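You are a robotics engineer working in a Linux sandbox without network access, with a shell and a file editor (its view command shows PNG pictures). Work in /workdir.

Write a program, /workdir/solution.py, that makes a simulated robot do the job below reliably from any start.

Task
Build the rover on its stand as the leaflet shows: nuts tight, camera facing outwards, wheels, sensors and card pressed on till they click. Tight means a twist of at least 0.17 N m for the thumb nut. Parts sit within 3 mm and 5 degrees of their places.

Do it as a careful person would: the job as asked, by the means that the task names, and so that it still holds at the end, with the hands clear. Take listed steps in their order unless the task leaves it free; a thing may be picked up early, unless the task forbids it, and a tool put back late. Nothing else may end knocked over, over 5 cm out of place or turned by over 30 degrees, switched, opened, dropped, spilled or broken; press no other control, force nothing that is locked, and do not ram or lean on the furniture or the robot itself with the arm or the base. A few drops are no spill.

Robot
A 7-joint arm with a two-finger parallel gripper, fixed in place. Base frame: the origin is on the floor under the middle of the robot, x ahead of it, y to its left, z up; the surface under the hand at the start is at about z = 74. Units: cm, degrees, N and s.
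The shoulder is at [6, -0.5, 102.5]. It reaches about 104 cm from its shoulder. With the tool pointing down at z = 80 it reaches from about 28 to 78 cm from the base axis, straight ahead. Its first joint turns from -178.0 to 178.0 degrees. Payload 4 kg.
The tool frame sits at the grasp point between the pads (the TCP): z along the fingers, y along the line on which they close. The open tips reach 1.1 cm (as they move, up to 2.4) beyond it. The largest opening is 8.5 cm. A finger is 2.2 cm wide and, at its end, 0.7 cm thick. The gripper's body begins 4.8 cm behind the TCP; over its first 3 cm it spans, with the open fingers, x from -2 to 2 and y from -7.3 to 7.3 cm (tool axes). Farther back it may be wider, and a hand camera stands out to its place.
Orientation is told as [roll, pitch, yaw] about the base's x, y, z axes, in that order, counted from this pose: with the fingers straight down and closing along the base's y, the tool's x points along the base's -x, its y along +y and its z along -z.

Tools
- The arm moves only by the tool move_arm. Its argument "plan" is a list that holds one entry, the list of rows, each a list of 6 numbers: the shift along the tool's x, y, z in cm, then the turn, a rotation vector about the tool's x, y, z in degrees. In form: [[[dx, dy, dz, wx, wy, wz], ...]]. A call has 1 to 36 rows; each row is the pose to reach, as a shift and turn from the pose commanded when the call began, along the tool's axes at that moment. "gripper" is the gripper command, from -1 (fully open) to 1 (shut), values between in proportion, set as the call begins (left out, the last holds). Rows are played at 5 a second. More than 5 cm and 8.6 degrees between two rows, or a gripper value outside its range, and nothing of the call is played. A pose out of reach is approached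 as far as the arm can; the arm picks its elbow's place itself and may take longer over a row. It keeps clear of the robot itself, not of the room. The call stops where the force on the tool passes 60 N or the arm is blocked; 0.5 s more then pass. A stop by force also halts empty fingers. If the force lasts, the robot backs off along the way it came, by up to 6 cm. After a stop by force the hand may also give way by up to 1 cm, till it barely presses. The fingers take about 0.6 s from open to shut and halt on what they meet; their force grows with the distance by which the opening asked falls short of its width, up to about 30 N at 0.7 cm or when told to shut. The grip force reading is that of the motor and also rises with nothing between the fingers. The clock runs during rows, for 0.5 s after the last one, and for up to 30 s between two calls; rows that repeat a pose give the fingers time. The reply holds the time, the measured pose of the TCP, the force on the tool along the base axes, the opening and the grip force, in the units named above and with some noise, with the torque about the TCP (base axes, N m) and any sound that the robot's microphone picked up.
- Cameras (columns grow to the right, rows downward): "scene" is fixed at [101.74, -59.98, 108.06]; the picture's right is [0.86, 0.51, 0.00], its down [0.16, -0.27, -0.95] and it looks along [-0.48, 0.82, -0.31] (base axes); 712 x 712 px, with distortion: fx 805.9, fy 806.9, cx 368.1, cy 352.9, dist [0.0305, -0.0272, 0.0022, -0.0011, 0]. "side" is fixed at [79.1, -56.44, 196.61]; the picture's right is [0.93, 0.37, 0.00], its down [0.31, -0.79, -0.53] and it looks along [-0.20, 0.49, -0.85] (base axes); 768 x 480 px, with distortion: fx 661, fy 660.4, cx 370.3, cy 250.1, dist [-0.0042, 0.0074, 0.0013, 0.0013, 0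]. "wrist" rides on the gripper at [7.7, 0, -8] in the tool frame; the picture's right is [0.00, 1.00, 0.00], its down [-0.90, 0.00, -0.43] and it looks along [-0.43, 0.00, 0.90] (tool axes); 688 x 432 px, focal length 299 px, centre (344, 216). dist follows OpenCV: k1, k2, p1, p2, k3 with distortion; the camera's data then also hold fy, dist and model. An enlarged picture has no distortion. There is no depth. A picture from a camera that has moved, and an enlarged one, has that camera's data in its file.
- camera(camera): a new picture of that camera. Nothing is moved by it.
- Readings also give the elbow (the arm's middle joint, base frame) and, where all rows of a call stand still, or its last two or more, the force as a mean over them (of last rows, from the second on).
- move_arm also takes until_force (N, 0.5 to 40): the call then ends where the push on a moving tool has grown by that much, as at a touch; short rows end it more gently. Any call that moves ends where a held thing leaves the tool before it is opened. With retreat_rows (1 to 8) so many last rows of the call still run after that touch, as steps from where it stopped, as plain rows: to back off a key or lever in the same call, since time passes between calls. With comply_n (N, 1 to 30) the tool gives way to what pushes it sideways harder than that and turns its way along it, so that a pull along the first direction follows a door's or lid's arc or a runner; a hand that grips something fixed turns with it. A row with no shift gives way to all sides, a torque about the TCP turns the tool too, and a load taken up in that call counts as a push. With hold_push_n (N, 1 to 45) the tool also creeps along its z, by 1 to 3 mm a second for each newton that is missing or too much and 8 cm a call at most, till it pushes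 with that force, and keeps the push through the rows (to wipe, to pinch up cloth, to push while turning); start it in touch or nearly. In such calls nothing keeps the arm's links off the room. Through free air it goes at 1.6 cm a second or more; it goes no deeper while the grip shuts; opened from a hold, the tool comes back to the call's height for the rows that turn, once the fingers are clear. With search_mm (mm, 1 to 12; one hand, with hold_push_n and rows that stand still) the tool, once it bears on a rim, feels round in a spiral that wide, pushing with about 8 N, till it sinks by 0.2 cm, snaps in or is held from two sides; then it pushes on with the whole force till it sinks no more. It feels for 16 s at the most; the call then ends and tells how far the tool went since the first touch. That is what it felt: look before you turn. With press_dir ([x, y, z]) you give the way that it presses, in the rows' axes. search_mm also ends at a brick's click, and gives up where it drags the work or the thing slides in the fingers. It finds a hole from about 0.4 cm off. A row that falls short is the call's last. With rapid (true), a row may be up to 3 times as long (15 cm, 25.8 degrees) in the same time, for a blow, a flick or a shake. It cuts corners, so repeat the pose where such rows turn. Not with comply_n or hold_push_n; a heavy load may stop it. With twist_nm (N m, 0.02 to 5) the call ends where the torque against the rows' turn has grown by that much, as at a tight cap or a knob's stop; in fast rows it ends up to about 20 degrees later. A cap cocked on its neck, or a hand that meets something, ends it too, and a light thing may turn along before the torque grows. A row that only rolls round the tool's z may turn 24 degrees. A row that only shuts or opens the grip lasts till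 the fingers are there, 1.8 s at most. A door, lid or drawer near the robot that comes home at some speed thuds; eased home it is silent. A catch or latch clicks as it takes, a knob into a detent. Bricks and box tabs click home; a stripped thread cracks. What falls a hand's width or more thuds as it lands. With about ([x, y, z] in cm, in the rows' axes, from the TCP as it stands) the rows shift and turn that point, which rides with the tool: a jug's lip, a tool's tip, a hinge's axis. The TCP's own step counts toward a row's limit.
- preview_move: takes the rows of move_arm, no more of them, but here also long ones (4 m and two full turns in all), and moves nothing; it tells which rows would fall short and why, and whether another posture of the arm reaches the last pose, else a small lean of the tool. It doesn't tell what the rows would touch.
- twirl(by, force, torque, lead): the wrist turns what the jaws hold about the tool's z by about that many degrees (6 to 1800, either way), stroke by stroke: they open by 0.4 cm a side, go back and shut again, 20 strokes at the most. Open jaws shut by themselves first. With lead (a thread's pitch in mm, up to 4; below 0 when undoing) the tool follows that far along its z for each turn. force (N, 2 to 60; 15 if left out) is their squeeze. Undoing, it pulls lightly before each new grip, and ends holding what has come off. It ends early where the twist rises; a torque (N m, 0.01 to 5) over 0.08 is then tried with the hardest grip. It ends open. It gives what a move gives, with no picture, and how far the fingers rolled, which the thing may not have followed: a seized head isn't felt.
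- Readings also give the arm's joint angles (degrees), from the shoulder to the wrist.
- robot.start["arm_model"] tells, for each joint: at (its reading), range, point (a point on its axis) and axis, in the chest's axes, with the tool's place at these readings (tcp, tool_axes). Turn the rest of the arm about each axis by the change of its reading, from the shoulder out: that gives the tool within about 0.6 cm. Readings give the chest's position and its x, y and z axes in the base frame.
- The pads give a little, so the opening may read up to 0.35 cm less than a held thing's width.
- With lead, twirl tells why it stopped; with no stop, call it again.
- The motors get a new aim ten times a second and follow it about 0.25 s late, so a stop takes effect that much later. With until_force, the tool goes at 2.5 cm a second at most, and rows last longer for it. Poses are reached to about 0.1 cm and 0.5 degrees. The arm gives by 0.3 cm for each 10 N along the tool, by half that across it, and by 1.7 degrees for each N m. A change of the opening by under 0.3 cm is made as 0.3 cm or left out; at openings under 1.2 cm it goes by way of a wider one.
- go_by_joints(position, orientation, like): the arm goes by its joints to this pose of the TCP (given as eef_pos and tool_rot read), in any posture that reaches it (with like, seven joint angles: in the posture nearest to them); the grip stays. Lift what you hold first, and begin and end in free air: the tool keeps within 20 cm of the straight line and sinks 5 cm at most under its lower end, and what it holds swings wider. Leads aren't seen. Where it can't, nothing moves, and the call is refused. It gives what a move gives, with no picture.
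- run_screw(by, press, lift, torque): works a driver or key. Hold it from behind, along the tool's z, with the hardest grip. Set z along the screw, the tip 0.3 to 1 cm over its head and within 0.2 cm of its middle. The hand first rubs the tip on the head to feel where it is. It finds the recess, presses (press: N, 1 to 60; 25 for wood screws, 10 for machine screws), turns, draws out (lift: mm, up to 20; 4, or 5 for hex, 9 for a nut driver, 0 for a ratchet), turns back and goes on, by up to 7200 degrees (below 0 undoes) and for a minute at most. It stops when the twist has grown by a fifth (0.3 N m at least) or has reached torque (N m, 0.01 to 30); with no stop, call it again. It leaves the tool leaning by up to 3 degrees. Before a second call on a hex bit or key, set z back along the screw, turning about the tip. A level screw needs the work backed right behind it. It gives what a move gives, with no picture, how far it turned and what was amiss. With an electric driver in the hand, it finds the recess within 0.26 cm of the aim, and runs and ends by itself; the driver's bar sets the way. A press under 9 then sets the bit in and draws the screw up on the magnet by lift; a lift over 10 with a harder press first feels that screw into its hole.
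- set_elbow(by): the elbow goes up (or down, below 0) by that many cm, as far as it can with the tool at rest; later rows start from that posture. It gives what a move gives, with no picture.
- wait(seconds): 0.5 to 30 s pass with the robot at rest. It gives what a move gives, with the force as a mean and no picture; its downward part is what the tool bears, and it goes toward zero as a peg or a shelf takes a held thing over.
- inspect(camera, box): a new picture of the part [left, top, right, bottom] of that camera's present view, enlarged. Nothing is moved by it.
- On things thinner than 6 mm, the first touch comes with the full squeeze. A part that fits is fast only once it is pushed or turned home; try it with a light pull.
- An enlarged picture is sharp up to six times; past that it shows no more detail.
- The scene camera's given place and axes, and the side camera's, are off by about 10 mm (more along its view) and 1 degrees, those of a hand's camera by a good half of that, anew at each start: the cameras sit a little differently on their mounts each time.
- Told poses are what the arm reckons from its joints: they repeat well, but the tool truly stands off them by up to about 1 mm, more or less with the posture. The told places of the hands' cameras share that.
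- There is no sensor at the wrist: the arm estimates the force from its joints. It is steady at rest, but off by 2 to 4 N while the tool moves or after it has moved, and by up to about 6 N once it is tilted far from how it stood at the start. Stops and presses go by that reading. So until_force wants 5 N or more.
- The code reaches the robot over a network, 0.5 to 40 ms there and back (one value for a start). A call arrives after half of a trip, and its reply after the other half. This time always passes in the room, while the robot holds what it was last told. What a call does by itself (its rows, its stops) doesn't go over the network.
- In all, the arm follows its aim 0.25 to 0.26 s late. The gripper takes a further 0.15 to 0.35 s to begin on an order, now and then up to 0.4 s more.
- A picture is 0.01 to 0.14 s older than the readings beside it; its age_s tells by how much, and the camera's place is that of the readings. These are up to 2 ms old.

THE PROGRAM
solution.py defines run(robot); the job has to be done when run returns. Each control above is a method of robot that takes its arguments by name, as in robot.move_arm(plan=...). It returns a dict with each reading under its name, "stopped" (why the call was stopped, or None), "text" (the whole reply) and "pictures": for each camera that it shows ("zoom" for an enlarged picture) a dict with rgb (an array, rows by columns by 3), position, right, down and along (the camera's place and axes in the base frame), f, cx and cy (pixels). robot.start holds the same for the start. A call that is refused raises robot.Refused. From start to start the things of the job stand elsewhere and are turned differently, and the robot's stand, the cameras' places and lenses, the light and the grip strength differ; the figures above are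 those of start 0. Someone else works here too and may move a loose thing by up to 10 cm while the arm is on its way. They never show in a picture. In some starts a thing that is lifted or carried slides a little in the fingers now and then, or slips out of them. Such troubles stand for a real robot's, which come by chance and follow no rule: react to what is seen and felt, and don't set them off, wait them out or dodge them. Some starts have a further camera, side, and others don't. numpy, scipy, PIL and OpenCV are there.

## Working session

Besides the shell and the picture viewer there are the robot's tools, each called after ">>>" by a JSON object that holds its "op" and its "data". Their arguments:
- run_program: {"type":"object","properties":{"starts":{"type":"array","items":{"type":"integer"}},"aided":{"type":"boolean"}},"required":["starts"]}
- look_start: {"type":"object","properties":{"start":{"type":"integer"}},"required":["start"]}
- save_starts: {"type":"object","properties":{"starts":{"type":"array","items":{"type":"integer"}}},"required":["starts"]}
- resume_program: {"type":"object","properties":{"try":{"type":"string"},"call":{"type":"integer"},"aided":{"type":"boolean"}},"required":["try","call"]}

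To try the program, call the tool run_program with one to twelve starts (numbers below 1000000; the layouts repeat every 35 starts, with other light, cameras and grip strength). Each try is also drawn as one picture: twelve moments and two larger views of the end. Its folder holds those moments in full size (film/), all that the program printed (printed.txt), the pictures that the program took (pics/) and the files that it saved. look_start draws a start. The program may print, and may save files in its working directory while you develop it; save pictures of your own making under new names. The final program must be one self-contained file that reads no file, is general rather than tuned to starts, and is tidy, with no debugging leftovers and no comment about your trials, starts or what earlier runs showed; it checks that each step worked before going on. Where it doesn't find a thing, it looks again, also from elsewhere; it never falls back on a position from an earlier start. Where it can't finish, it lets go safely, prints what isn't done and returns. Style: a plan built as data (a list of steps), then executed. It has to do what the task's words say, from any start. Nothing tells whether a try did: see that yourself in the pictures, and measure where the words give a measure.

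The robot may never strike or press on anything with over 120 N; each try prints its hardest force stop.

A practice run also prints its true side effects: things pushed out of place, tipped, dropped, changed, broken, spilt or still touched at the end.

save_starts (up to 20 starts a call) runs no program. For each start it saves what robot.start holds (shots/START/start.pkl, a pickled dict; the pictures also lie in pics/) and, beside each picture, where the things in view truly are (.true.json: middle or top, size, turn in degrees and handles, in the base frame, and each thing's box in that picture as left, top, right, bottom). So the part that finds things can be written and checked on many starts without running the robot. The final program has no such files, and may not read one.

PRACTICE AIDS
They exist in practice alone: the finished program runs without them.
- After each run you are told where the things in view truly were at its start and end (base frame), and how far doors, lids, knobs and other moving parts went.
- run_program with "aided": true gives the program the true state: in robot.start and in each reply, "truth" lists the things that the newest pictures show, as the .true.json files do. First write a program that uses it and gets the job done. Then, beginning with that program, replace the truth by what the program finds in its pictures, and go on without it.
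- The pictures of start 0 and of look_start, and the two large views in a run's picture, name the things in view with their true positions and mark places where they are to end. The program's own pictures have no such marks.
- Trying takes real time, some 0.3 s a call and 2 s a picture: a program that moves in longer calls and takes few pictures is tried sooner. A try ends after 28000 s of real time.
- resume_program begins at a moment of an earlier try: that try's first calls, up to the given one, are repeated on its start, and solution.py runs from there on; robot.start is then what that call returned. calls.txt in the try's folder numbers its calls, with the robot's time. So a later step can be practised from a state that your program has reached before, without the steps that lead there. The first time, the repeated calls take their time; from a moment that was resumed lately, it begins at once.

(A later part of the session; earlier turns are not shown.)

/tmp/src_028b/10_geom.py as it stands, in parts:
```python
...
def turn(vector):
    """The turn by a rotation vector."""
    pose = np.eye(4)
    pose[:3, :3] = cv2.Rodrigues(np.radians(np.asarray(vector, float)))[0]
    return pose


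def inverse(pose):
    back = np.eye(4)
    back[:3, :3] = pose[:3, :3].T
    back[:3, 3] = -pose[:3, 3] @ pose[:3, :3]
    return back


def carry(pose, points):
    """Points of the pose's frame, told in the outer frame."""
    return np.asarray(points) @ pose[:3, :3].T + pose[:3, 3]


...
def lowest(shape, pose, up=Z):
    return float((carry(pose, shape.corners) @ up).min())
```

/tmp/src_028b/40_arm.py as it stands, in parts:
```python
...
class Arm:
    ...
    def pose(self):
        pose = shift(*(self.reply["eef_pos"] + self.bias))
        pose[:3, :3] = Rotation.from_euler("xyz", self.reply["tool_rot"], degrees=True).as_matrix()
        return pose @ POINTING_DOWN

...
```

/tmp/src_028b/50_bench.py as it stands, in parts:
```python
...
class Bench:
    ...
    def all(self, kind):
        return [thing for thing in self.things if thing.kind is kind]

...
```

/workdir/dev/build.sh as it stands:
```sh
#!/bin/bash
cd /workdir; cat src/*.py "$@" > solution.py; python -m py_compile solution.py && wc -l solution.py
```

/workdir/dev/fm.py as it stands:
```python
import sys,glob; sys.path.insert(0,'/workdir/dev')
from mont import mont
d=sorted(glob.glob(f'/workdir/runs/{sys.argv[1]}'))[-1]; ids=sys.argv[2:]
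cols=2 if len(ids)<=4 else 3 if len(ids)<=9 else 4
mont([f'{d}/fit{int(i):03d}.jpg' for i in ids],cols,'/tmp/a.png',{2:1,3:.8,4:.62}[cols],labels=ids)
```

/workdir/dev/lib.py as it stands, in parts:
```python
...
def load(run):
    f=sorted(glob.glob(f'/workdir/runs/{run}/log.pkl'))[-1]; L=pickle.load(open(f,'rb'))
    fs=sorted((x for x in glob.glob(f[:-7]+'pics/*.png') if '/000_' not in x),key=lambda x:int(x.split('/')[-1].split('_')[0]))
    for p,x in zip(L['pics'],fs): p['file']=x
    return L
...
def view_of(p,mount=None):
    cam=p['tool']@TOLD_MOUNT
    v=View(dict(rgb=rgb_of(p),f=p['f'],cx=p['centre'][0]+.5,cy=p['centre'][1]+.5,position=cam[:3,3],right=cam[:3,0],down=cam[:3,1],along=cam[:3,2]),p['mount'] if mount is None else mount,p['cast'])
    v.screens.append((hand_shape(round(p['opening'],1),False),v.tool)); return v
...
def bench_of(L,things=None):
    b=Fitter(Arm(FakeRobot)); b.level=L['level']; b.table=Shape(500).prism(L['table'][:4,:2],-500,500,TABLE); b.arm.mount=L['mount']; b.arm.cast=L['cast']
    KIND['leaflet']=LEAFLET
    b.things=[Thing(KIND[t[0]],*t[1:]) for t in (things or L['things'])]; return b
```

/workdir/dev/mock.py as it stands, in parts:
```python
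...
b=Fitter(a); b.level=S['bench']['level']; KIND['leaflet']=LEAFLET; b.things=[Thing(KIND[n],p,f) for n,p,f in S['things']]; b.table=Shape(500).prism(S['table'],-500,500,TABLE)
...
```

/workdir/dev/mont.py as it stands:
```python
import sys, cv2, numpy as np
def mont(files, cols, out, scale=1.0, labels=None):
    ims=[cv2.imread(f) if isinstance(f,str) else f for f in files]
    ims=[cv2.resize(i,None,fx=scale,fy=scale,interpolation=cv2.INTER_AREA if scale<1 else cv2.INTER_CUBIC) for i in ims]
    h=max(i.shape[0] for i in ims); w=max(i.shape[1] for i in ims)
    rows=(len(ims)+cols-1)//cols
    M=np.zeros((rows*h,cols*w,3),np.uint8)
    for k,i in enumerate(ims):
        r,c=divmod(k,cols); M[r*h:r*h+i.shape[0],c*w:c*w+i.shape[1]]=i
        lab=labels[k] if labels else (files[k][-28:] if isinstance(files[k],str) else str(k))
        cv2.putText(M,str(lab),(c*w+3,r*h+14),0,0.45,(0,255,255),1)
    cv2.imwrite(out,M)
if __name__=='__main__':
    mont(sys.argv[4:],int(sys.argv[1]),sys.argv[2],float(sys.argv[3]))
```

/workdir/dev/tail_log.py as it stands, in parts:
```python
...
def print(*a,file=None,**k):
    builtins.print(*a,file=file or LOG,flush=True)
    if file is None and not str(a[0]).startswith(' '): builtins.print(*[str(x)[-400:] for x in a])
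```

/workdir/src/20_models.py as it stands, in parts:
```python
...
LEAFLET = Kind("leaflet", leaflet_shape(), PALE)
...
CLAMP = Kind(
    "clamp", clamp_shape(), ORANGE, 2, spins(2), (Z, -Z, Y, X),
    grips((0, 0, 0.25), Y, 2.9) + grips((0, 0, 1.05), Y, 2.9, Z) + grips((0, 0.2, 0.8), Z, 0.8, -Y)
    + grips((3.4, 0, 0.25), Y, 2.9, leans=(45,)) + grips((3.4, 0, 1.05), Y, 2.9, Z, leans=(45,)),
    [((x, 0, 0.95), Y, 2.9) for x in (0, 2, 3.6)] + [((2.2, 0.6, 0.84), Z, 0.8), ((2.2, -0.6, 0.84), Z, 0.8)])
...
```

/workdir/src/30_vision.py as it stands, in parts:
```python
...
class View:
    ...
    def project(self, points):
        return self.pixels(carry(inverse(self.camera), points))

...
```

View /tmp/a.png

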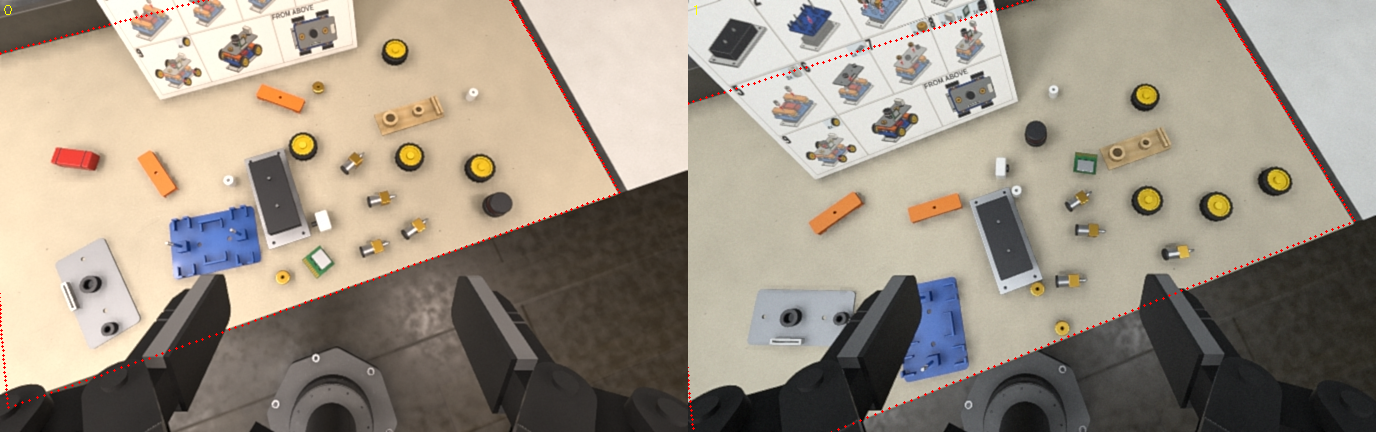

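```bash
cd /workdir && ls runs/001*/pics runs/002*/pics 2>/dev/null | grep -v json | head -30; cat dev/mock.py | head -60
```

```text
# smoke test of the logic with a kinematic robot and perfect vision
exec(open('/workdir/dev/lib.py').read())
import collections,random
random.seed(int(sys.argv[2])); DROP=float(sys.argv[3])
S=pickle.load(open(f'/workdir/runs/{sys.argv[1]}/states.pkl','rb'))[-1]
class Robot:
    class Refused(Exception): pass
    def __init__(s): s.start=FakeRobot.start; s.pose=S['arm']['aim']; s.w=8.5; s.t=0; s.n=0
    def reply(s,stopped=None,**k):
        s.n+=1
        return dict(eef_pos=s.pose[:3,3].copy(),tool_rot=Rotation.from_matrix((s.pose@POINTING_DOWN)[:3,:3]).as_euler('xyz',degrees=True),stopped=stopped,contact_force=[0,0,0],grip_width=s.w,clock=s.t,**k,**{'joint angles':[0]*7})
    def move_arm(s,plan,gripper=None,**k):
        assert 1<=len(plan[0])<=36; p0=s.pose; stopped=None; who=sys._getframe(3).f_code.co_name
        for r in plan[0]:
            p=p0@nudged(np.eye(4),np.array(r)); d,a=apart(p,s.pose); assert d<=5 and (a<=8.6 or a<=24 and d<1e-3),(d,a); s.pose=p; s.t+=.2
            if b.held and who=='go' and random.random()<DROP and (len(sys.argv)<5 or b.held.kind.name[:3] in sys.argv[4]) and norm((p[:3,3]-b.all(STAND)[0].middle)[:2])>14:
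                s.w-=1.1; stopped='left'; t=b.held; up=random.choice(t.kind.ups)
                for j in range(1000):
                    q=Thing(t.kind,shift(*(p[:2,3]+np.random.randn(2)*.1*j),b.level)@turn(Z*random.random()*360)@t.kind.resting(up))
                    if min(min(o.distance(q.cloud).min(),q.distance(o.cloud).min()) for o in b.others())>0.05: break
                LOST.append(q); print('drop',t.kind.name,up); break
        if gripper is not None:
            w=(1-gripper)/2*8.5; s.w=sys._getframe(4).f_locals['grip'].width if sys._getframe(4).f_code.co_name=='grasp' and w<s.w and b.in_hand is not LAST[0] else w; LAST[0]=b.in_hand
        s.t+=.5
        return s.reply(stopped,heard='snap' if k.get('until_force',0)>15 else None)
    def twirl(s,**k): s.pose=s.pose@turn(Z*90); return s.reply('the twist at the wrist rose to the torque asked for' if random.random()<.3 else None)
    def camera(s,**k):
        c=s.pose@TOLD_MOUNT; p=dict(s.start['pictures']['wrist'],position=c[:3,3],right=c[:3,0],down=c[:3,1],along=c[:3,2]); return dict(pictures=dict(wrist=p,zoom=p))
    inspect=camera
LOST=[]; LAST=[None]
def refitted(views,thing,usual=None,unusual=None): return thing.pose,.6
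def likeness(views,thing): return .6
def search(*a): return []
def find_tumbled(views,kind,*a):
    f=[t for t in LOST if t.kind is kind][:1]
    for t in f: LOST.remove(t)
    return f
r=Robot(); a=Arm(r); vars(a).update(S['arm']); a.bias=np.zeros(3); a.reply=r.reply()
b=Fitter(a); b.level=S['bench']['level']; KIND['leaflet']=LEAFLET; b.things=[Thing(KIND[n],p,f) for n,p,f in S['things']]; b.table=Shape(500).prism(S['table'],-500,500,TABLE)
for n in('put_down','makeshift','hindrance'):
    def w(f,n):
        def g(self,*a):
            t=time.time(); x=f(self,*a); print(n[:4],x is not None,round(time.time()-t,1),end='; '); return x
        return g
    setattr(Fitter,n,w(getattr(Fitter,n),n))
b.persist('room',b.make_room); print('left',[t.kind.name for t in b.things if b.in_the_way(t)])
for st in PLAN:
    if not b.persist(st.title,b.do,st): print('FAILED',st.title); break
b.persist('w',b.withdraw); print('end',r.t,r.n,time.process_time())
```

```bash
cd /workdir/dev && cat > l5.py <<'E'
from lib import *
L=load('*_start47'); b=bench_of(L); P=[p for p in L['pics'][1:6] if p['tool'][2,3]>116 and 'file' in p]
best=[]
for run in sorted(glob.glob('/workdir/runs/028_*')):
    L=load(run.split('/')[-1]); b=bench_of(L)
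    if not b.all(LEAFLET): continue
    lf=b.all(LEAFLET)[0]; F=lf.pose@turn(Y*-63.02)
    pts=carry(F,[(x,y,0) for x in (1,10,20,30) for y in (-20,0,20)])
    for i,p in enumerate(L['pics'][:16]):
        cam=p['tool']@L['mount']; s=carry(inverse(cam),pts); px=p['centre']+p['f']*s[:,:2]/s[:,2:]
        ok=((px>0)&(px<(688,432))).all(1)&(s[:,2]>0)
        best.append((ok.sum(),p['f']/s[:,2].mean(),run,i))
best.sort(reverse=True); print(best[:3])
_,_,run,i=best[0]; L=load(run.split('/')[-1]); b=bench_of(L); v=view_of(L['pics'][i],L['mount'])
F=b.all(LEAFLET)[0].pose@turn(Y*-63.02); k=22
ys=np.arange(21,-21,-1/k); xs=np.arange(31,0,-1/k); Yy,Xx=np.meshgrid(ys,xs)
px=v.project(carry(F,np.stack([Xx,Yy,0*Xx],-1))).astype(np.float32)
cv2.imwrite('/tmp/a.png',cv2.remap(v.rgb[...,::-1].copy(),px[...,0],px[...,1],cv2.INTER_CUBIC))
E
python l5.py; cd /workdir; OMP_NUM_THREADS=1 timeout 500 python dev/mock.py 028_start133 1 0.002 2>&1 | tail -5 | cut -c1-400
```

```text
[(np.int64(9), np.float64(6.349498763702939), '/workdir/runs/028_start126', 2), (np.int64(9), np.float64(6.341686143130617), '/workdir/runs/028_start125', 2), (np.int64(9), np.float64(6.325475199232795), '/workdir/runs/028_start133', 2)]
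put_ False 0.8; put_ False 0.2; left []
put_ False 0.1; end 664.9000000000106 402 20.295527647
```

View /tmp/a.png

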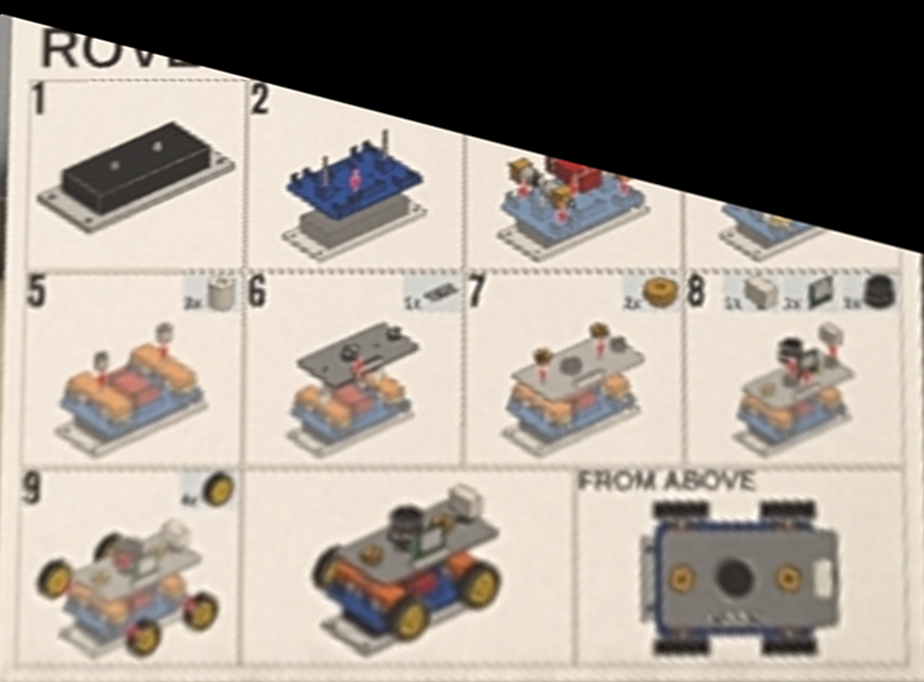

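```bash
cd /workdir && echo "FROM,TO=-2,20" > /tmp/ft.py; bash dev/build.sh dev/tail_log.py /tmp/ft.py dev/tail_a.py; rm -rf /tmp/src_029; cp -r src /tmp/src_029; df -h /workdir | tail -1
```

```text
2077 solution.py
/dev/vda        252G  5.6G   76G   7% /
```

>>> {"op": "run_program", "data": {"starts": [137,138,139,167,140,141,142,143,144,145,146,147]}}

```text
start 137: the program ran to its end; ended at 1212 s after 680 calls; force stops 0; side effects: none; picture: runs/029_start137/film.png
truly, at the start (base frame, cm): rover chassis middle [18.5, 38.0, 77.2], turned -52.0 degrees; gear motor middle [30.1, 19.9, 75.1], turned -76.0 degrees; gear motor middle [43.5, 4.0, 75.1], turned -57.0 degrees; gear motor middle [43.7, 18.1, 75.1], turned -48.0 degrees; gear motor middle [44.1, 24.7, 75.1], turned -65.0 degrees; battery pack middle [4.3, 49.1, 75.1], turned 157.0 degrees; motor clamp middle [33.9, 47.1, 74.6], turned -32.0 degrees; deck spacer middle [52.2, 35.6, 74.9], turned -147.0 degrees; motor clamp middle [28.7, 65.4, 74.6], turned -5.0 degrees; deck spacer middle [54.3, 1.5, 74.9], turned 5.0 degrees; rover deck middle [10.6, 59.6, 74.8], turned -145.0 degrees; rover wheel middle [76.5, -3.7, 74.9], turned -169.0 degrees; rover wheel middle [57.8, 31.8, 74.9], turned 124.0 degrees; rover wheel middle [72.7, 28.0, 74.9], turned 116.0 degrees; rover wheel middle [37.8, 13.3, 74.9], turned -105.0 degrees; thumb nut middle [61.3, -2.3, 74.6], turned -88.0 degrees
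truly, at the end (base frame, cm): rover chassis middle [35.9, 33.1, 80.2], turned -45.0 degrees; gear motor middle [37.0, 39.4, 78.5], turned -137.0 degrees; gear motor middle [42.2, 34.1, 78.5], turned -130.0 degrees; gear motor middle [29.6, 32.1, 78.5], turned -99.0 degrees; gear motor middle [34.9, 26.7, 78.5], turned -89.0 degrees; battery pack middle [35.9, 33.1, 78.5], turned 135.0 degrees; motor clamp middle [32.2, 29.4, 79.8], turned -45.0 degrees; deck spacer middle [32.2, 29.4, 81.3], turned -159.0 degrees; motor clamp middle [39.6, 36.7, 79.8], turned 134.0 degrees; deck spacer middle [39.6, 36.7, 81.2], turned 48.0 degrees; rover deck middle [34.9, 32.1, 83.0], turned 135.0 degrees; rover wheel middle [35.1, 41.3, 78.5], turned 45.0 degrees; rover wheel middle [27.7, 34.1, 78.5], turned -136.0 degrees; rover wheel middle [44.1, 32.2, 78.5], turned 45.0 degrees; rover wheel middle [36.8, 24.8, 78.5], turned 45.0 degrees; thumb nut middle [32.2, 29.4, 83.2], turned -75.0 degrees
battery in its bay: the battery is not where it was
ALL DONE real 2747 cpu 66 MB 271

start 138: the program ran to its end; ended at 1323 s after 742 calls; force stops 0; side effects: none; picture: runs/029_start138/film.png
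truly, at the start (base frame, cm): rover chassis middle [35.6, 22.7, 77.2], turned 46.0 degrees; gear motor middle [54.9, 11.9, 75.1], turned -51.0 degrees; gear motor middle [56.5, -2.1, 75.1], turned -43.0 degrees; gear motor middle [52.4, 4.4, 75.1], turned -46.0 degrees; gear motor middle [59.3, 4.0, 75.1], turned -35.0 degrees; battery pack middle [43.2, 46.2, 75.1], turned 148.0 degrees; motor clamp middle [49.1, 33.4, 74.6], turned 73.0 degrees; deck spacer middle [40.4, 39.5, 74.9], turned -105.0 degrees; motor clamp middle [62.3, 32.9, 74.6], turned 139.0 degrees; deck spacer middle [71.3, 5.0, 74.9], turned -117.0 degrees; rover deck middle [37.5, 61.6, 74.8], turned 111.0 degrees; rover wheel middle [94.0, 16.1, 74.9], turned 54.0 degrees; rover wheel middle [76.5, -16.6, 74.9], turned -10.0 degrees; rover wheel middle [82.4, 19.6, 74.9], turned 41.0 degrees; rover wheel middle [86.1, -5.7, 74.9], turned -3.0 degrees; thumb nut middle [44.1, 12.0, 74.6], turned -111.0 degrees
truly, at the end (base frame, cm): rover chassis middle [53.6, 22.5, 80.2], turned 135.0 degrees; gear motor middle [52.6, 16.2, 78.5], turned 45.0 degrees; gear motor middle [59.9, 23.6, 78.5], turned 80.0 degrees; gear motor middle [54.5, 28.8, 78.5], turned 91.0 degrees; gear motor middle [47.3, 21.4, 78.5], turned 54.0 degrees; battery pack middle [53.5, 22.5, 78.5], turned 135.0 degrees; motor clamp middle [50.0, 18.8, 79.8], turned -44.0 degrees; deck spacer middle [57.2, 26.2, 81.3], turned -128.0 degrees; motor clamp middle [57.2, 26.2, 79.8], turned 136.0 degrees; deck spacer middle [50.0, 18.8, 81.2], turned -99.0 degrees; rover deck middle [52.6, 21.5, 82.9], turned 136.0 degrees; rover wheel middle [61.8, 21.7, 78.5], turned 45.0 degrees; rover wheel middle [54.5, 14.3, 78.5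], turned 45.0 degrees; rover wheel middle [52.6, 30.7, 78.5], turned -135.0 degrees; rover wheel middle [45.4, 23.3, 78.5], turned 45.0 degrees; thumb nut middle [49.9, 18.8, 83.2], turned -172.0 degrees
motor in its pocket: the motor is not where it was
ALL DONE real 2953 cpu 74 MB 277

start 139: the program ran to its end; ended at 1786 s after 974 calls; force stops 0; side effects: none; picture: runs/029_start139/film.png
truly, at the start (base frame, cm): rover chassis middle [20.3, 57.1, 77.2], turned 47.0 degrees; gear motor middle [52.9, 19.9, 75.1], turned -42.0 degrees; gear motor middle [56.4, 11.4, 75.1], turned -50.0 degrees; gear motor middle [58.2, 35.4, 75.1], turned -16.0 degrees; gear motor middle [58.7, 23.1, 75.1], turned -31.0 degrees; battery pack middle [35.5, 37.7, 75.1], turned 118.0 degrees; motor clamp middle [37.7, 48.1, 74.6], turned -78.0 degrees; deck spacer middle [53.8, 27.5, 74.9], turned -177.0 degrees; motor clamp middle [41.1, 58.6, 74.6], turned 103.0 degrees; deck spacer middle [73.9, 4.1, 74.9], turned -158.0 degrees; rover deck middle [39.6, 76.8, 74.8], turned 126.0 degrees; rover wheel middle [66.6, 7.7, 74.9], turned -26.0 degrees; rover wheel middle [65.9, 31.0, 74.9], turned -123.0 degrees; rover wheel middle [81.1, 32.0, 74.9], turned -176.0 degrees; rover wheel middle [74.0, 14.9, 74.9], turned 53.0 degrees; thumb nut middle [54.1, 52.4, 74.6], turned -59.0 degrees
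truly, at the end (base frame, cm): rover chassis middle [50.1, 40.2, 80.2], turned -45.0 degrees; gear motor middle [51.1, 46.5, 78.5], turned 11.0 degrees; gear motor middle [43.8, 39.2, 78.5], turned 50.0 degrees; gear motor middle [49.0, 33.9, 78.5], turned 40.0 degrees; gear motor middle [56.4, 41.2, 78.5], turned -4.0 degrees; battery pack middle [50.0, 40.2, 78.5], turned 135.0 degrees; motor clamp middle [46.4, 36.5, 79.8], turned 134.0 degrees; deck spacer middle [53.7, 43.8, 81.3], turned -156.0 degrees; motor clamp middle [53.7, 43.8, 79.8], turned -45.0 degrees; deck spacer middle [46.4, 36.5, 81.2], turned -94.0 degrees; rover deck middle [49.1, 39.2, 82.9], turned 135.0 degrees; rover wheel middle [41.9, 41.1, 78.5], turned 44.0 degrees; rover wheel middle [49.2, 48.4, 78.5], turned 46.0 degrees; rover wheel middle [58.3, 39.3, 78.5], turned -135.0 degrees; rover wheel middle [50.9, 32.0, 78.5], turned 45.0 degrees; thumb nut middle [53.8, 43.8, 83.2], turned 9.0 degrees
motor in its pocket: the arm did not arrive: stopped in row 1: the held thing left the tool; the commanded pose is now the measured one
motor in its pocket: the motor does not sit in its place
clamp over its post: the arm did not arrive: stopped in row 6: the held thing left the tool; the commanded pose is now the measured one
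clamp over its post: the clamp slipped out
thumb nut tight on its post: the thumb nut is not where it was
wheel on its shaft: the arm did not arrive: stopped in row 4: the held thing left the tool; the commanded pose is now the measured one
ALL DONE real 3864 cpu 104 MB 269

start 167: the program ran to its end; ended at 1308 s after 733 calls; force stops 0; side effects: none; picture: runs/029_start167/film.png
truly, at the start (base frame, cm): rover chassis middle [29.9, 41.5, 77.2], turned 14.0 degrees; gear motor middle [42.5, 12.6, 75.1], turned -57.0 degrees; gear motor middle [52.2, 6.0, 75.1], turned -33.0 degrees; gear motor middle [49.6, 19.5, 75.1], turned -6.0 degrees; gear motor middle [54.7, 10.0, 75.1], turned -49.0 degrees; battery pack middle [11.9, 45.5, 75.1], turned -86.0 degrees; motor clamp middle [40.9, 59.5, 74.6], turned 171.0 degrees; deck spacer middle [40.3, 18.9, 74.9], turned -124.0 degrees; motor clamp middle [47.8, 47.3, 74.6], turned -140.0 degrees; deck spacer middle [63.9, 8.9, 74.9], turned 166.0 degrees; rover deck middle [21.4, 60.5, 74.8], turned 131.0 degrees; rover wheel middle [51.5, 30.7, 74.9], turned -14.0 degrees; rover wheel middle [71.6, 2.2, 74.9], turned 57.0 degrees; rover wheel middle [88.6, 17.3, 74.9], turned 150.0 degrees; rover wheel middle [60.5, 17.0, 74.9], turned 115.0 degrees; thumb nut middle [43.2, 25.5, 74.6], turned -108.0 degrees
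truly, at the end (base frame, cm): rover chassis middle [43.0, 33.1, 80.2], turned -45.0 degrees; gear motor middle [42.0, 26.7, 78.5], turned -89.0 degrees; gear motor middle [44.0, 39.4, 78.5], turned -136.0 degrees; gear motor middle [36.7, 32.0, 78.5], turned -96.0 degrees; gear motor middle [49.3, 34.1, 78.5], turned -130.0 degrees; battery pack middle [43.1, 33.1, 78.5], turned -45.0 degrees; motor clamp middle [39.3, 29.4, 79.8], turned -46.0 degrees; deck spacer middle [39.3, 29.4, 81.3], turned -64.0 degrees; motor clamp middle [46.7, 36.7, 79.8], turned 135.0 degrees; deck spacer middle [46.7, 36.8, 81.2], turned -158.0 degrees; rover deck middle [42.0, 32.1, 83.0], turned 135.0 degrees; rover wheel middle [42.1, 41.3, 78.5], turned -135.0 degrees; rover wheel middle [34.8, 33.9, 78.5], turned -135.0 degrees; rover wheel middle [51.2, 32.2, 78.5], turned 45.0 degrees; rover wheel middle [43.9, 24.8, 78.5], turned 45.0 degrees; thumb nut middle [39.3, 29.4, 83.2], turned -56.0 degrees
ALL DONE real 2924 cpu 78 MB 276

start 140: the program ran to its end; ended at 1318 s after 730 calls; force stops 0; side effects: none; picture: runs/029_start140/film.png
truly, at the start (base frame, cm): rover chassis middle [31.7, 33.5, 77.2], turned -69.0 degrees; gear motor middle [44.4, 9.6, 75.1], turned -52.0 degrees; gear motor middle [65.1, -4.5, 75.1], turned -32.0 degrees; gear motor middle [51.0, 3.1, 75.1], turned -41.0 degrees; gear motor middle [65.9, 9.4, 75.1], turned -65.0 degrees; battery pack middle [14.5, 30.8, 75.1], turned 135.0 degrees; motor clamp middle [56.1, 37.2, 74.6], turned -163.0 degrees; deck spacer middle [60.4, 5.3, 74.9], turned -71.0 degrees; motor clamp middle [44.0, 45.9, 74.6], turned 19.0 degrees; deck spacer middle [71.3, -21.7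, 74.9], turned -93.0 degrees; rover deck middle [22.9, 55.8, 74.8], turned 170.0 degrees; rover wheel middle [60.3, 17.8, 74.9], turned -136.0 degrees; rover wheel middle [72.1, -0.6, 74.9], turned -45.0 degrees; rover wheel middle [87.1, 1.8, 74.9], turned -168.0 degrees; rover wheel middle [83.9, -10.7, 74.9], turned 77.0 degrees; thumb nut middle [38.4, 21.7, 74.6], turned 150.0 degrees
truly, at the end (base frame, cm): rover chassis middle [46.5, 22.5, 80.2], turned -46.0 degrees; gear motor middle [52.8, 23.4, 78.5], turned -133.0 degrees; gear motor middle [47.6, 28.8, 78.5], turned -143.0 degrees; gear motor middle [45.4, 16.2, 78.5], turned -169.0 degrees; gear motor middle [40.2, 21.5, 78.5], turned -175.0 degrees; battery pack middle [46.5, 22.5, 78.5], turned 134.0 degrees; motor clamp middle [42.8, 18.8, 79.8], turned 134.0 degrees; deck spacer middle [42.8, 18.9, 81.3], turned -54.0 degrees; motor clamp middle [50.2, 26.1, 79.8], turned -45.0 degrees; deck spacer middle [50.2, 26.1, 81.2], turned -49.0 degrees; rover deck middle [45.5, 21.5, 83.0], turned 134.0 degrees; rover wheel middle [47.3, 14.3, 78.5], turned 44.0 degrees; rover wheel middle [38.3, 23.4, 78.5], turned 44.0 degrees; rover wheel middle [54.7, 21.5, 78.5], turned 44.0 degrees; rover wheel middle [45.7, 30.7, 78.5], turned -136.0 degrees; thumb nut middle [42.8, 18.9, 83.2], turned -151.0 degrees
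ALL DONE real 3037 cpu 91 MB 264

start 141: the program ran to its end; ended at 1253 s after 697 calls; force stops 0; side effects: none; picture: runs/029_start141/film.png
truly, at the start (base frame, cm): rover chassis middle [26.7, 35.5, 77.2], turned -176.0 degrees; gear motor middle [55.5, 20.4, 75.1], turned -35.0 degrees; gear motor middle [61.2, 11.6, 75.1], turned -14.0 degrees; gear motor middle [48.3, 13.5, 75.1], turned -61.0 degrees; gear motor middle [52.4, 2.0, 75.1], turned -66.0 degrees; battery pack middle [15.1, 48.9, 75.1], turned -167.0 degrees; motor clamp middle [39.5, 47.5, 74.6], turned -30.0 degrees; deck spacer middle [58.5, -5.8, 74.9], turned 136.0 degrees; motor clamp middle [62.1, 37.2, 74.6], turned 28.0 degrees; deck spacer middle [84.1, 0.6, 74.9], turned 97.0 degrees; rover deck middle [39.3, 69.9, 74.8], turned 102.0 degrees; rover wheel middle [77.3, 4.3, 74.9], turned 134.0 degrees; rover wheel middle [74.8, -10.2, 74.9], turned 171.0 degrees; rover wheel middle [64.1, 2.4, 74.9], turned -121.0 degrees; rover wheel middle [90.0, 7.9, 74.9], turned 161.0 degrees; thumb nut middle [37.1, 18.5, 74.6], turned 57.0 degrees
truly, at the end (base frame, cm): rover chassis middle [46.5, 29.6, 80.2], turned 135.0 degrees; gear motor middle [52.8, 30.6, 78.5], turned 84.0 degrees; gear motor middle [40.2, 28.6, 78.5], turned 50.0 degrees; gear motor middle [47.5, 35.9, 78.5], turned 99.0 degrees; gear motor middle [45.4, 23.2, 78.5], turned 42.0 degrees; battery pack middle [46.6, 29.6, 78.5], turned 135.0 degrees; motor clamp middle [50.2, 33.2, 79.8], turned 135.0 degrees; deck spacer middle [50.2, 33.2, 81.3], turned 150.0 degrees; motor clamp middle [42.8, 25.9, 79.8], turned -46.0 degrees; deck spacer middle [42.8, 25.9, 81.2],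 turned 96.0 degrees; rover deck middle [45.5, 28.5, 82.9], turned 135.0 degrees; rover wheel middle [54.7, 28.7, 78.5], turned 45.0 degrees; rover wheel middle [47.3, 21.3, 78.5], turned -135.0 degrees; rover wheel middle [45.7, 37.8, 78.5], turned 44.0 degrees; rover wheel middle [38.3, 30.5, 78.5], turned -136.0 degrees; thumb nut middle [42.8, 25.9, 83.2], turned -22.0 degrees
ALL DONE real 2825 cpu 86 MB 263

start 142: the program ran to its end; ended at 1239 s after 684 calls; force stops 0; side effects: none; picture: runs/029_start142/film.png
truly, at the start (base frame, cm): rover chassis middle [38.2, 35.9, 77.2], turned -107.0 degrees; gear motor middle [54.4, 7.0, 75.1], turned -67.0 degrees; gear motor middle [63.1, 0.5, 75.1], turned -66.0 degrees; gear motor middle [62.4, 19.6, 75.1], turned -41.0 degrees; gear motor middle [62.1, 9.4, 75.1], turned -45.0 degrees; battery pack middle [21.0, 60.9, 75.1], turned -15.0 degrees; motor clamp middle [52.0, 51.7, 74.6], turned 151.0 degrees; deck spacer middle [73.1, 21.5, 74.9], turned 97.0 degrees; motor clamp middle [58.0, 40.7, 74.6], turned 6.0 degrees; deck spacer middle [78.8, 4.3, 74.9], turned -13.0 degrees; rover deck middle [32.6, 56.4, 74.8], turned -37.0 degrees; rover wheel middle [47.5, 13.4, 74.9], turned -106.0 degrees; rover wheel middle [78.1, -9.7, 74.9], turned -113.0 degrees; rover wheel middle [87.6, 0.8, 74.9], turned -157.0 degrees; rover wheel middle [86.3, 22.7, 74.9], turned -47.0 degrees; thumb nut middle [67.0, 24.8, 74.6], turned 96.0 degrees
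truly, at the end (base frame, cm): rover chassis middle [53.6, 29.6, 80.2], turned -46.0 degrees; gear motor middle [60.0, 30.5, 78.5], turned 82.0 degrees; gear motor middle [52.5, 23.2, 78.5], turned 42.0 degrees; gear motor middle [54.7, 35.9, 78.5], turned 93.0 degrees; gear motor middle [47.3, 28.6, 78.5], turned 49.0 degrees; battery pack middle [53.7, 29.6, 78.5], turned -46.0 degrees; motor clamp middle [57.4, 33.2, 79.8], turned 134.0 degrees; deck spacer middle [57.4, 33.2, 81.3], turned 66.0 degrees; motor clamp middle [49.9, 26.0, 79.8], turned -46.0 degrees; deck spacer middle [49.9, 25.9, 81.2], turned -29.0 degrees; rover deck middle [54.6, 30.5, 83.0], turned -46.0 degrees; rover wheel middle [52.9, 37.8, 78.5], turned -136.0 degrees; rover wheel middle [54.4, 21.3, 78.5], turned -136.0 degrees; rover wheel middle [45.4, 30.5, 78.5], turned 44.0 degrees; rover wheel middle [61.8, 28.6, 78.5], turned -136.0 degrees; thumb nut middle [49.9, 25.9, 83.2], turned -83.0 degrees
battery in its bay: the battery is not where it was
ALL DONE real 2835 cpu 73 MB 264

start 143: the program ran to its end; ended at 1234 s after 698 calls; force stops 0; side effects: none; picture: runs/029_start143/film.png
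truly, at the start (base frame, cm): rover chassis middle [43.6, 39.2, 77.2], turned 16.0 degrees; gear motor middle [61.8, 18.6, 75.1], turned -26.0 degrees; gear motor middle [56.7, 3.2, 75.1], turned -34.0 degrees; gear motor middle [69.6, 21.4, 75.1], turned -29.0 degrees; gear motor middle [63.9, 6.4, 75.1], turned -53.0 degrees; battery pack middle [25.9, 65.0, 75.1], turned -142.0 degrees; motor clamp middle [54.1, 54.0, 74.6], turned 163.0 degrees; deck spacer middle [83.0, 6.6, 74.9], turned 60.0 degrees; motor clamp middle [67.7, 30.3, 74.6], turned -137.0 degrees; deck spacer middle [83.9, -12.4, 74.9], turned 132.0 degrees; rover deck middle [36.6, 59.8, 74.8], turned -39.0 degrees; rover wheel middle [78.7, -0.6, 74.9], turned 172.0 degrees; rover wheel middle [73.4, 11.2, 74.9], turned -126.0 degrees; rover wheel middle [90.3, 5.7, 74.9], turned 129.0 degrees; rover wheel middle [82.4, 29.3, 74.9], turned -130.0 degrees; thumb nut middle [53.2, 13.1, 74.6], turned -172.0 degrees
truly, at the end (base frame, cm): rover chassis middle [53.6, 29.5, 80.2], turned -45.0 degrees; gear motor middle [52.5, 23.2, 78.5], turned -170.0 degrees; gear motor middle [59.9, 30.5, 78.5], turned -134.0 degrees; gear motor middle [47.2, 28.6, 78.5], turned -175.0 degrees; gear motor middle [54.7, 35.8, 78.5], turned -139.0 degrees; battery pack middle [53.6, 29.5, 78.5], turned 134.0 degrees; motor clamp middle [49.9, 25.9, 79.8], turned 135.0 degrees; deck spacer middle [49.9, 25.9, 81.3], turned -60.0 degrees; motor clamp middle [57.3, 33.2, 79.8], turned 134.0 degrees; deck spacer middle [57.3, 33.2, 81.2], turned 134.0 degrees; rover deck middle [54.6, 30.5, 82.9], turned -45.0 degrees; rover wheel middle [61.8, 28.6, 78.5], turned -136.0 degrees; rover wheel middle [45.4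, 30.5, 78.5], turned 44.0 degrees; rover wheel middle [52.8, 37.7, 78.5], turned -135.0 degrees; rover wheel middle [54.4, 21.3, 78.5], turned -135.0 degrees; thumb nut middle [57.3, 33.2, 83.2], turned 121.0 degrees
ALL DONE real 2775 cpu 70 MB 275

start 144: the program ran to its end; ended at 1276 s after 724 calls; force stops 0; side effects: none; picture: runs/029_start144/film.png
truly, at the start (base frame, cm): rover chassis middle [34.6, 38.5, 77.2], turned -19.0 degrees; gear motor middle [69.3, 10.6, 75.1], turned -79.0 degrees; gear motor middle [52.5, 9.1, 75.1], turned -28.0 degrees; gear motor middle [60.7, 14.5, 75.1], turned -50.0 degrees; gear motor middle [66.7, 3.1, 75.1], turned -60.0 degrees; battery pack middle [57.1, 59.3, 75.1], turned -142.0 degrees; motor clamp middle [46.9, 55.5, 74.6], turned -11.0 degrees; deck spacer middle [41.1, 29.3, 74.9], turned -68.0 degrees; motor clamp middle [51.7, 45.4, 74.6], turned 32.0 degrees; deck spacer middle [65.1, 18.6, 74.9], turned 2.0 degrees; rover deck middle [21.6, 59.4, 74.8], turned -66.0 degrees; rover wheel middle [93.3, 13.0, 74.9], turned 127.0 degrees; rover wheel middle [79.8, -13.8, 74.9], turned -89.0 degrees; rover wheel middle [60.5, 24.1, 74.9], turned -44.0 degrees; rover wheel middle [74.3, -4.3, 74.9], turned 144.0 degrees; thumb nut middle [68.3, 36.6, 74.6], turned -92.0 degrees
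truly, at the end (base frame, cm): rover chassis middle [53.6, 29.5, 80.2], turned -45.0 degrees; gear motor middle [59.9, 30.6, 78.5], turned -131.0 degrees; gear motor middle [52.6, 23.2, 78.5], turned -83.0 degrees; gear motor middle [47.3, 28.5, 78.5], turned -98.0 degrees; gear motor middle [54.6, 35.9, 78.5], turned -136.0 degrees; battery pack middle [53.7, 29.5, 78.5], turned 135.0 degrees; motor clamp middle [57.3, 33.2, 79.8], turned -45.0 degrees; deck spacer middle [50.0, 25.8, 81.3], turned -68.0 degrees; motor clamp middle [50.0, 25.8, 79.8], turned -45.0 degrees; deck spacer middle [57.3, 33.2, 81.2], turned 17.0 degrees; rover deck middle [54.6, 30.6, 82.9], turned -45.0 degrees; rover wheel middle [45.4, 30.4, 78.5], turned -135.0 degrees; rover wheel middle [52.7, 37.7, 78.5], turned 45.0 degrees; rover wheel middle [54.6, 21.3, 78.5], turned -134.0 degrees; rover wheel middle [61.8, 28.7, 78.5], turned 45.0 degrees; thumb nut middle [57.3, 33.2, 83.2], turned -136.0 degrees
ALL DONE real 2834 cpu 87 MB 271

start 145: the program ran to its end; ended at 1182 s after 678 calls; force stops 0; side effects: none; picture: runs/029_start145/film.png
truly, at the start (base frame, cm): rover chassis middle [26.5, 32.2, 77.2], turned 158.0 degrees; gear motor middle [39.5, 7.7, 75.1], turned -52.0 degrees; gear motor middle [50.9, 14.2, 75.1], turned -26.0 degrees; gear motor middle [55.0, 19.2, 75.1], turned -56.0 degrees; gear motor middle [61.8, 12.4, 75.1], turned -53.0 degrees; battery pack middle [8.6, 41.6, 75.1], turned 131.0 degrees; motor clamp middle [37.3, 46.6, 74.6], turned 177.0 degrees; deck spacer middle [46.6, 19.5, 74.9], turned 49.0 degrees; motor clamp middle [47.1, 52.6, 74.6], turned 134.0 degrees; deck spacer middle [69.5, 20.6,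 74.9], turned -59.0 degrees; rover deck middle [27.2, 57.6, 74.8], turned 160.0 degrees; rover wheel middle [59.1, 0.7, 74.9], turned -71.0 degrees; rover wheel middle [76.2, -6.3, 74.9], turned -83.0 degrees; rover wheel middle [66.0, 27.9, 74.9], turned 143.0 degrees; rover wheel middle [78.2, 20.8, 74.9], turned 153.0 degrees; thumb nut middle [56.5, 26.6, 74.6], turned 72.0 degrees
truly, at the end (base frame, cm): rover chassis middle [43.0, 26.0, 80.2], turned 135.0 degrees; gear motor middle [41.9, 19.7, 78.5], turned 41.0 degrees; gear motor middle [49.3, 27.0, 78.5], turned 83.0 degrees; gear motor middle [36.6, 25.0, 78.5], turned 50.0 degrees; gear motor middle [44.0, 32.3, 78.5], turned 97.0 degrees; battery pack middle [42.9, 26.0, 78.5], turned 135.0 degrees; motor clamp middle [46.6, 29.7, 79.8], turned 135.0 degrees; deck spacer middle [46.6, 29.7, 81.3], turned 107.0 degrees; motor clamp middle [39.3, 22.3, 79.8], turned -45.0 degrees; deck spacer middle [39.3, 22.3, 81.2], turned -45.0 degrees; rover deck middle [42.0, 24.9, 82.9], turned 135.0 degrees; rover wheel middle [51.2, 25.1, 78.5], turned -135.0 degrees; rover wheel middle [42.1, 34.2, 78.5], turned 45.0 degrees; rover wheel middle [43.8, 17.8, 78.5], turned 45.0 degrees; rover wheel middle [34.8, 26.9, 78.5], turned -136.0 degrees; thumb nut middle [46.7, 29.7, 83.2], turned 30.0 degrees
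battery in its bay: the battery is not where it was
card in its slot: the arm did not arrive: stopped in row 3: the held thing left the tool; the commanded pose is now the measured one
ALL DONE real 2796 cpu 79 MB 263

start 146: the program ran to its end; ended at 1500 s after 846 calls; force stops 0; side effects: none; picture: runs/029_start146/film.png
truly, at the start (base frame, cm): rover chassis middle [27.0, 27.8, 77.2], turned -176.0 degrees; gear motor middle [55.6, 8.7, 75.1], turned -66.0 degrees; gear motor middle [46.8, 0.6, 75.1], turned -41.0 degrees; gear motor middle [46.7, 7.2, 75.1], turned -53.0 degrees; gear motor middle [58.6, 15.4, 75.1], turned -63.0 degrees; battery pack middle [40.2, 56.3, 75.1], turned 179.0 degrees; motor clamp middle [63.1, 31.1, 74.6], turned 45.0 degrees; deck spacer middle [34.7, 15.1, 74.9], turned 113.0 degrees; motor clamp middle [56.1, 38.6, 74.6], turned 78.0 degrees; deck spacer middle [51.3, 14.4, 74.9], turned -112.0 degrees; rover deck middle [16.7, 57.5, 74.8], turned -54.0 degrees; rover wheel middle [56.8, -4.6, 74.9], turned -29.0 degrees; rover wheel middle [76.2, -16.2, 74.9], turned 75.0 degrees; rover wheel middle [75.6, 21.5, 74.9], turned 79.0 degrees; rover wheel middle [72.4, -7.1, 74.9], turned 26.0 degrees; thumb nut middle [38.3, 42.5, 74.6], turned -112.0 degrees
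truly, at the end (base frame, cm): rover chassis middle [43.0, 26.0, 80.2], turned 135.0 degrees; gear motor middle [44.0, 32.3, 78.5], turned 90.0 degrees; gear motor middle [49.3, 27.1, 78.5], turned 84.0 degrees; gear motor middle [42.0, 19.7, 78.5], turned 45.0 degrees; gear motor middle [36.6, 25.0, 78.5], turned 52.0 degrees; battery pack middle [42.9, 26.0, 78.5], turned 135.0 degrees; motor clamp middle [39.4, 22.3, 79.8], turned 135.0 degrees; deck spacer middle [46.7, 29.7, 81.3], turned 111.0 degrees; motor clamp middle [46.6, 29.7, 79.8], turned 136.0 degrees; deck spacer middle [39.4, 22.3, 81.2], turned -110.0 degrees; rover deck middle [44.0, 27.0, 83.0], turned -44.0 degrees; rover wheel middle [34.7, 26.9, 78.5], turned 46.0 degrees; rover wheel middle [42.1, 34.2, 78.5], turned -135.0 degrees; rover wheel middle [43.9, 17.8, 78.5], turned 46.0 degrees; rover wheel middle [51.2, 25.2, 78.5], turned 45.0 degrees; thumb nut middle [39.3, 22.3, 83.2], turned 154.0 degrees
motor in its pocket: the arm did not arrive: stopped in row 3: the held thing left the tool; the commanded pose is now the measured one
thumb nut tight on its post: the arm did not arrive: stopped in row 3: the held thing left the tool; the commanded pose is now the measured one
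card in its slot: the arm did not arrive: stopped in row 7: the held thing left the tool; the commanded pose is now the measured one
lidar in its socket: the arm did not arrive: stopped in row 7: the held thing left the tool; the commanded pose is now the measured one
wheel on its shaft: the arm can't be brought into its usual posture
ALL DONE real 3193 cpu 111 MB 270

start 147: the program ran to its end; ended at 1401 s after 793 calls; force stops 0; side effects: none; picture: runs/029_start147/film.png
truly, at the start (base frame, cm): rover chassis middle [30.5, 55.9, 77.2], turned -68.0 degrees; gear motor middle [52.9, 36.3, 75.1], turned -63.0 degrees; gear motor middle [49.9, 19.2, 75.1], turned -27.0 degrees; gear motor middle [48.8, 27.6, 75.1], turned -42.0 degrees; gear motor middle [59.7, 27.0, 75.1], turned -30.0 degrees; battery pack middle [39.2, 70.0, 75.1], turned 96.0 degrees; motor clamp middle [63.7, 48.1, 74.6], turned 10.0 degrees; deck spacer middle [64.5, 36.1, 74.9], turned -171.0 degrees; motor clamp middle [39.1, 44.6, 74.6], turned -136.0 degrees; deck spacer middle [68.5, 9.3, 74.9], turned -20.0 degrees; rover deck middle [16.2, 76.5, 74.8], turned 84.0 degrees; rover wheel middle [67.4, 23.6, 74.9], turned -123.0 degrees; rover wheel middle [60.1, 7.1, 74.9], turned 125.0 degrees; rover wheel middle [77.4, 36.3, 74.9], turned 81.0 degrees; rover wheel middle [76.9, 0.7, 74.9], turned 133.0 degrees; thumb nut middle [36.0, 32.1, 74.6], turned -177.0 degrees
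truly, at the end (base frame, cm): rover chassis middle [46.5, 43.7, 80.2], turned -45.0 degrees; gear motor middle [47.5, 50.0, 78.5], turned -136.0 degrees; gear motor middle [40.2, 42.6, 78.5], turned -95.0 degrees; gear motor middle [45.6, 37.4, 78.5], turned -89.0 degrees; gear motor middle [52.9, 44.7, 78.5], turned -128.0 degrees; battery pack middle [46.6, 43.7, 78.5], turned 135.0 degrees; motor clamp middle [50.2, 47.3, 80.2], turned -45.0 degrees; deck spacer middle [42.8, 40.0, 81.3], turned -142.0 degrees; motor clamp middle [42.9, 40.0, 79.8], turned -45.0 degrees; deck spacer middle [50.2, 47.4, 81.2], turned 11.0 degrees; rover deck middle [45.5, 42.7, 83.0], turned 135.0 degrees; rover wheel middle [38.3, 44.5, 78.5], turned 45.0 degrees; rover wheel middle [54.8, 42.8, 78.5], turned 45.0 degrees; rover wheel middle [47.5, 35.5, 78.5], turned 45.0 degrees; rover wheel middle [45.6, 51.9, 78.5], turned -135.0 degrees; thumb nut middle [50.2, 47.4, 83.2], turned 116.0 degrees
chassis on the stand's pins: the arm did not arrive: stopped in row 8: the held thing left the tool; the commanded pose is now the measured one
clamp over its post: the arm did not arrive: stopped in row 1: the held thing left the tool; the commanded pose is now the measured one
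lidar in its socket: the arm did not arrive: stopped in row 6: the held thing left the tool; the commanded pose is now the measured one
ALL DONE real 3010 cpu 94 MB 273
```

```bash
cd /workdir && sed -n '/== 6 clamp/,/== 8 /p' runs/029_start147/log.txt | cut -c1-150 | head -60
```

```text
 == 6 clamp over its post 433.6
  [147] examine clamp p77 0.82 [-0.   -0.01 -0.   -0.    0.    0.01]
  [149] grasp clamp p78 0.71 [ 0.   -0.01 -0.   -0.    0.   -0.01]
  [151] check_grasp clamp p79 0.77 [ 0.02  0.04 -0.   -0.   -0.02  0.06]
  [152] line_up chassis p80 0.55 [ 0.09  0.01  0.02 -0.   -0.    0.03]
     push 6 [-0.03  0.03  0.11] 
    lay True short 0.01 clicks 0 t 464.6 lean 0
  [153] verify clamp p81 0.76 [-0.07  0.02  0.   -0.    0.    0.14]
 == 7 clamp over its post 468.8
  [157] examine clamp p83 0.82 [-0.   -0.01 -0.   -0.    0.   -0.  ]
  [159] grasp clamp p84 0.72 [ 0.    0.01  0.    0.   -0.   -0.  ]
clamp over its post: the arm did not arrive: stopped in row 1: the held thing left the tool; the commanded pose is now the measured one
   recover 490.0
  [161] review deck p85 0.01 [-0.84 -0.11  0.    0.   -0.    6.55]
  [162] review deck p86 0.01 [-0.33 -0.06  0.   -0.   -0.    6.06]
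   seek [] t 498.8 cpu 1.7 p 86
  [168] examine clamp p88 0.70 [-0.07 -0.11 -0.44 -0.56  0.27  0.32]
  [171] grasp clamp p89 0.62 [ 0.01 -0.08 -0.42 -0.42  0.16  0.05]
  [174] check_grasp clamp p90 0.58 [-0.2   0.03  0.47 -0.29 -0.28  0.25]
  [175] check_grasp clamp p91 0.60 [ 0.    0.   -0.   -0.   -0.   -0.05]
  [176] line_up chassis p92 0.52 [ 0.03 -0.03  0.02  0.    0.    0.11]
     push 6 [ 0.05 -0.02  0.16] 
    lay True short 0.06 clicks 0 t 531.9 lean 0
  [177] verify clamp p93 0.65 [0.05 0.02 0.   0.   0.   0.07]
 == 8 spacer over its post 535.9
```

```bash
cd /workdir && python dev/fm.py 029_start147 157 161 162 168 171 174 175 177 153; cd dev; cat > l6.py <<'E'
from lib import *
L=load('029_start147')
for i in range(163,178):
    f=L['fits'][i]
    if f['kind']=='clamp': print(i,f['who'],f['pics'],round(f['score'],3),f['before'][2,2].round(2),(lowest(CLAMP.shape,f['before'])-L['level']).round(2),(lowest(CLAMP.shape,f['after'])-L['level']).round(2))
E
python l6.py
```

```text
167 review [87] 0.486 1.0 -0.0 -0.0
168 examine [88] 0.702 1.0 -0.0 -0.46
169 examine [88] 0.723 -1.0 -0.0 -0.0
170 examine [88] 0.514 1.0 0.0 -0.0
171 grasp [88, 89] 0.622 1.0 -0.0 -0.44
172 grasp [88, 89] 0.617 -1.0 0.0 0.0
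173 grasp [88, 89] 0.418 1.0 0.0 -0.0
174 check_grasp [90] 0.581 -1.0 -72.63 -72.19
175 check_grasp [91] 0.604 -1.0 -72.19 -72.19
177 verify [93] 0.654 1.0 5.2 5.2
```

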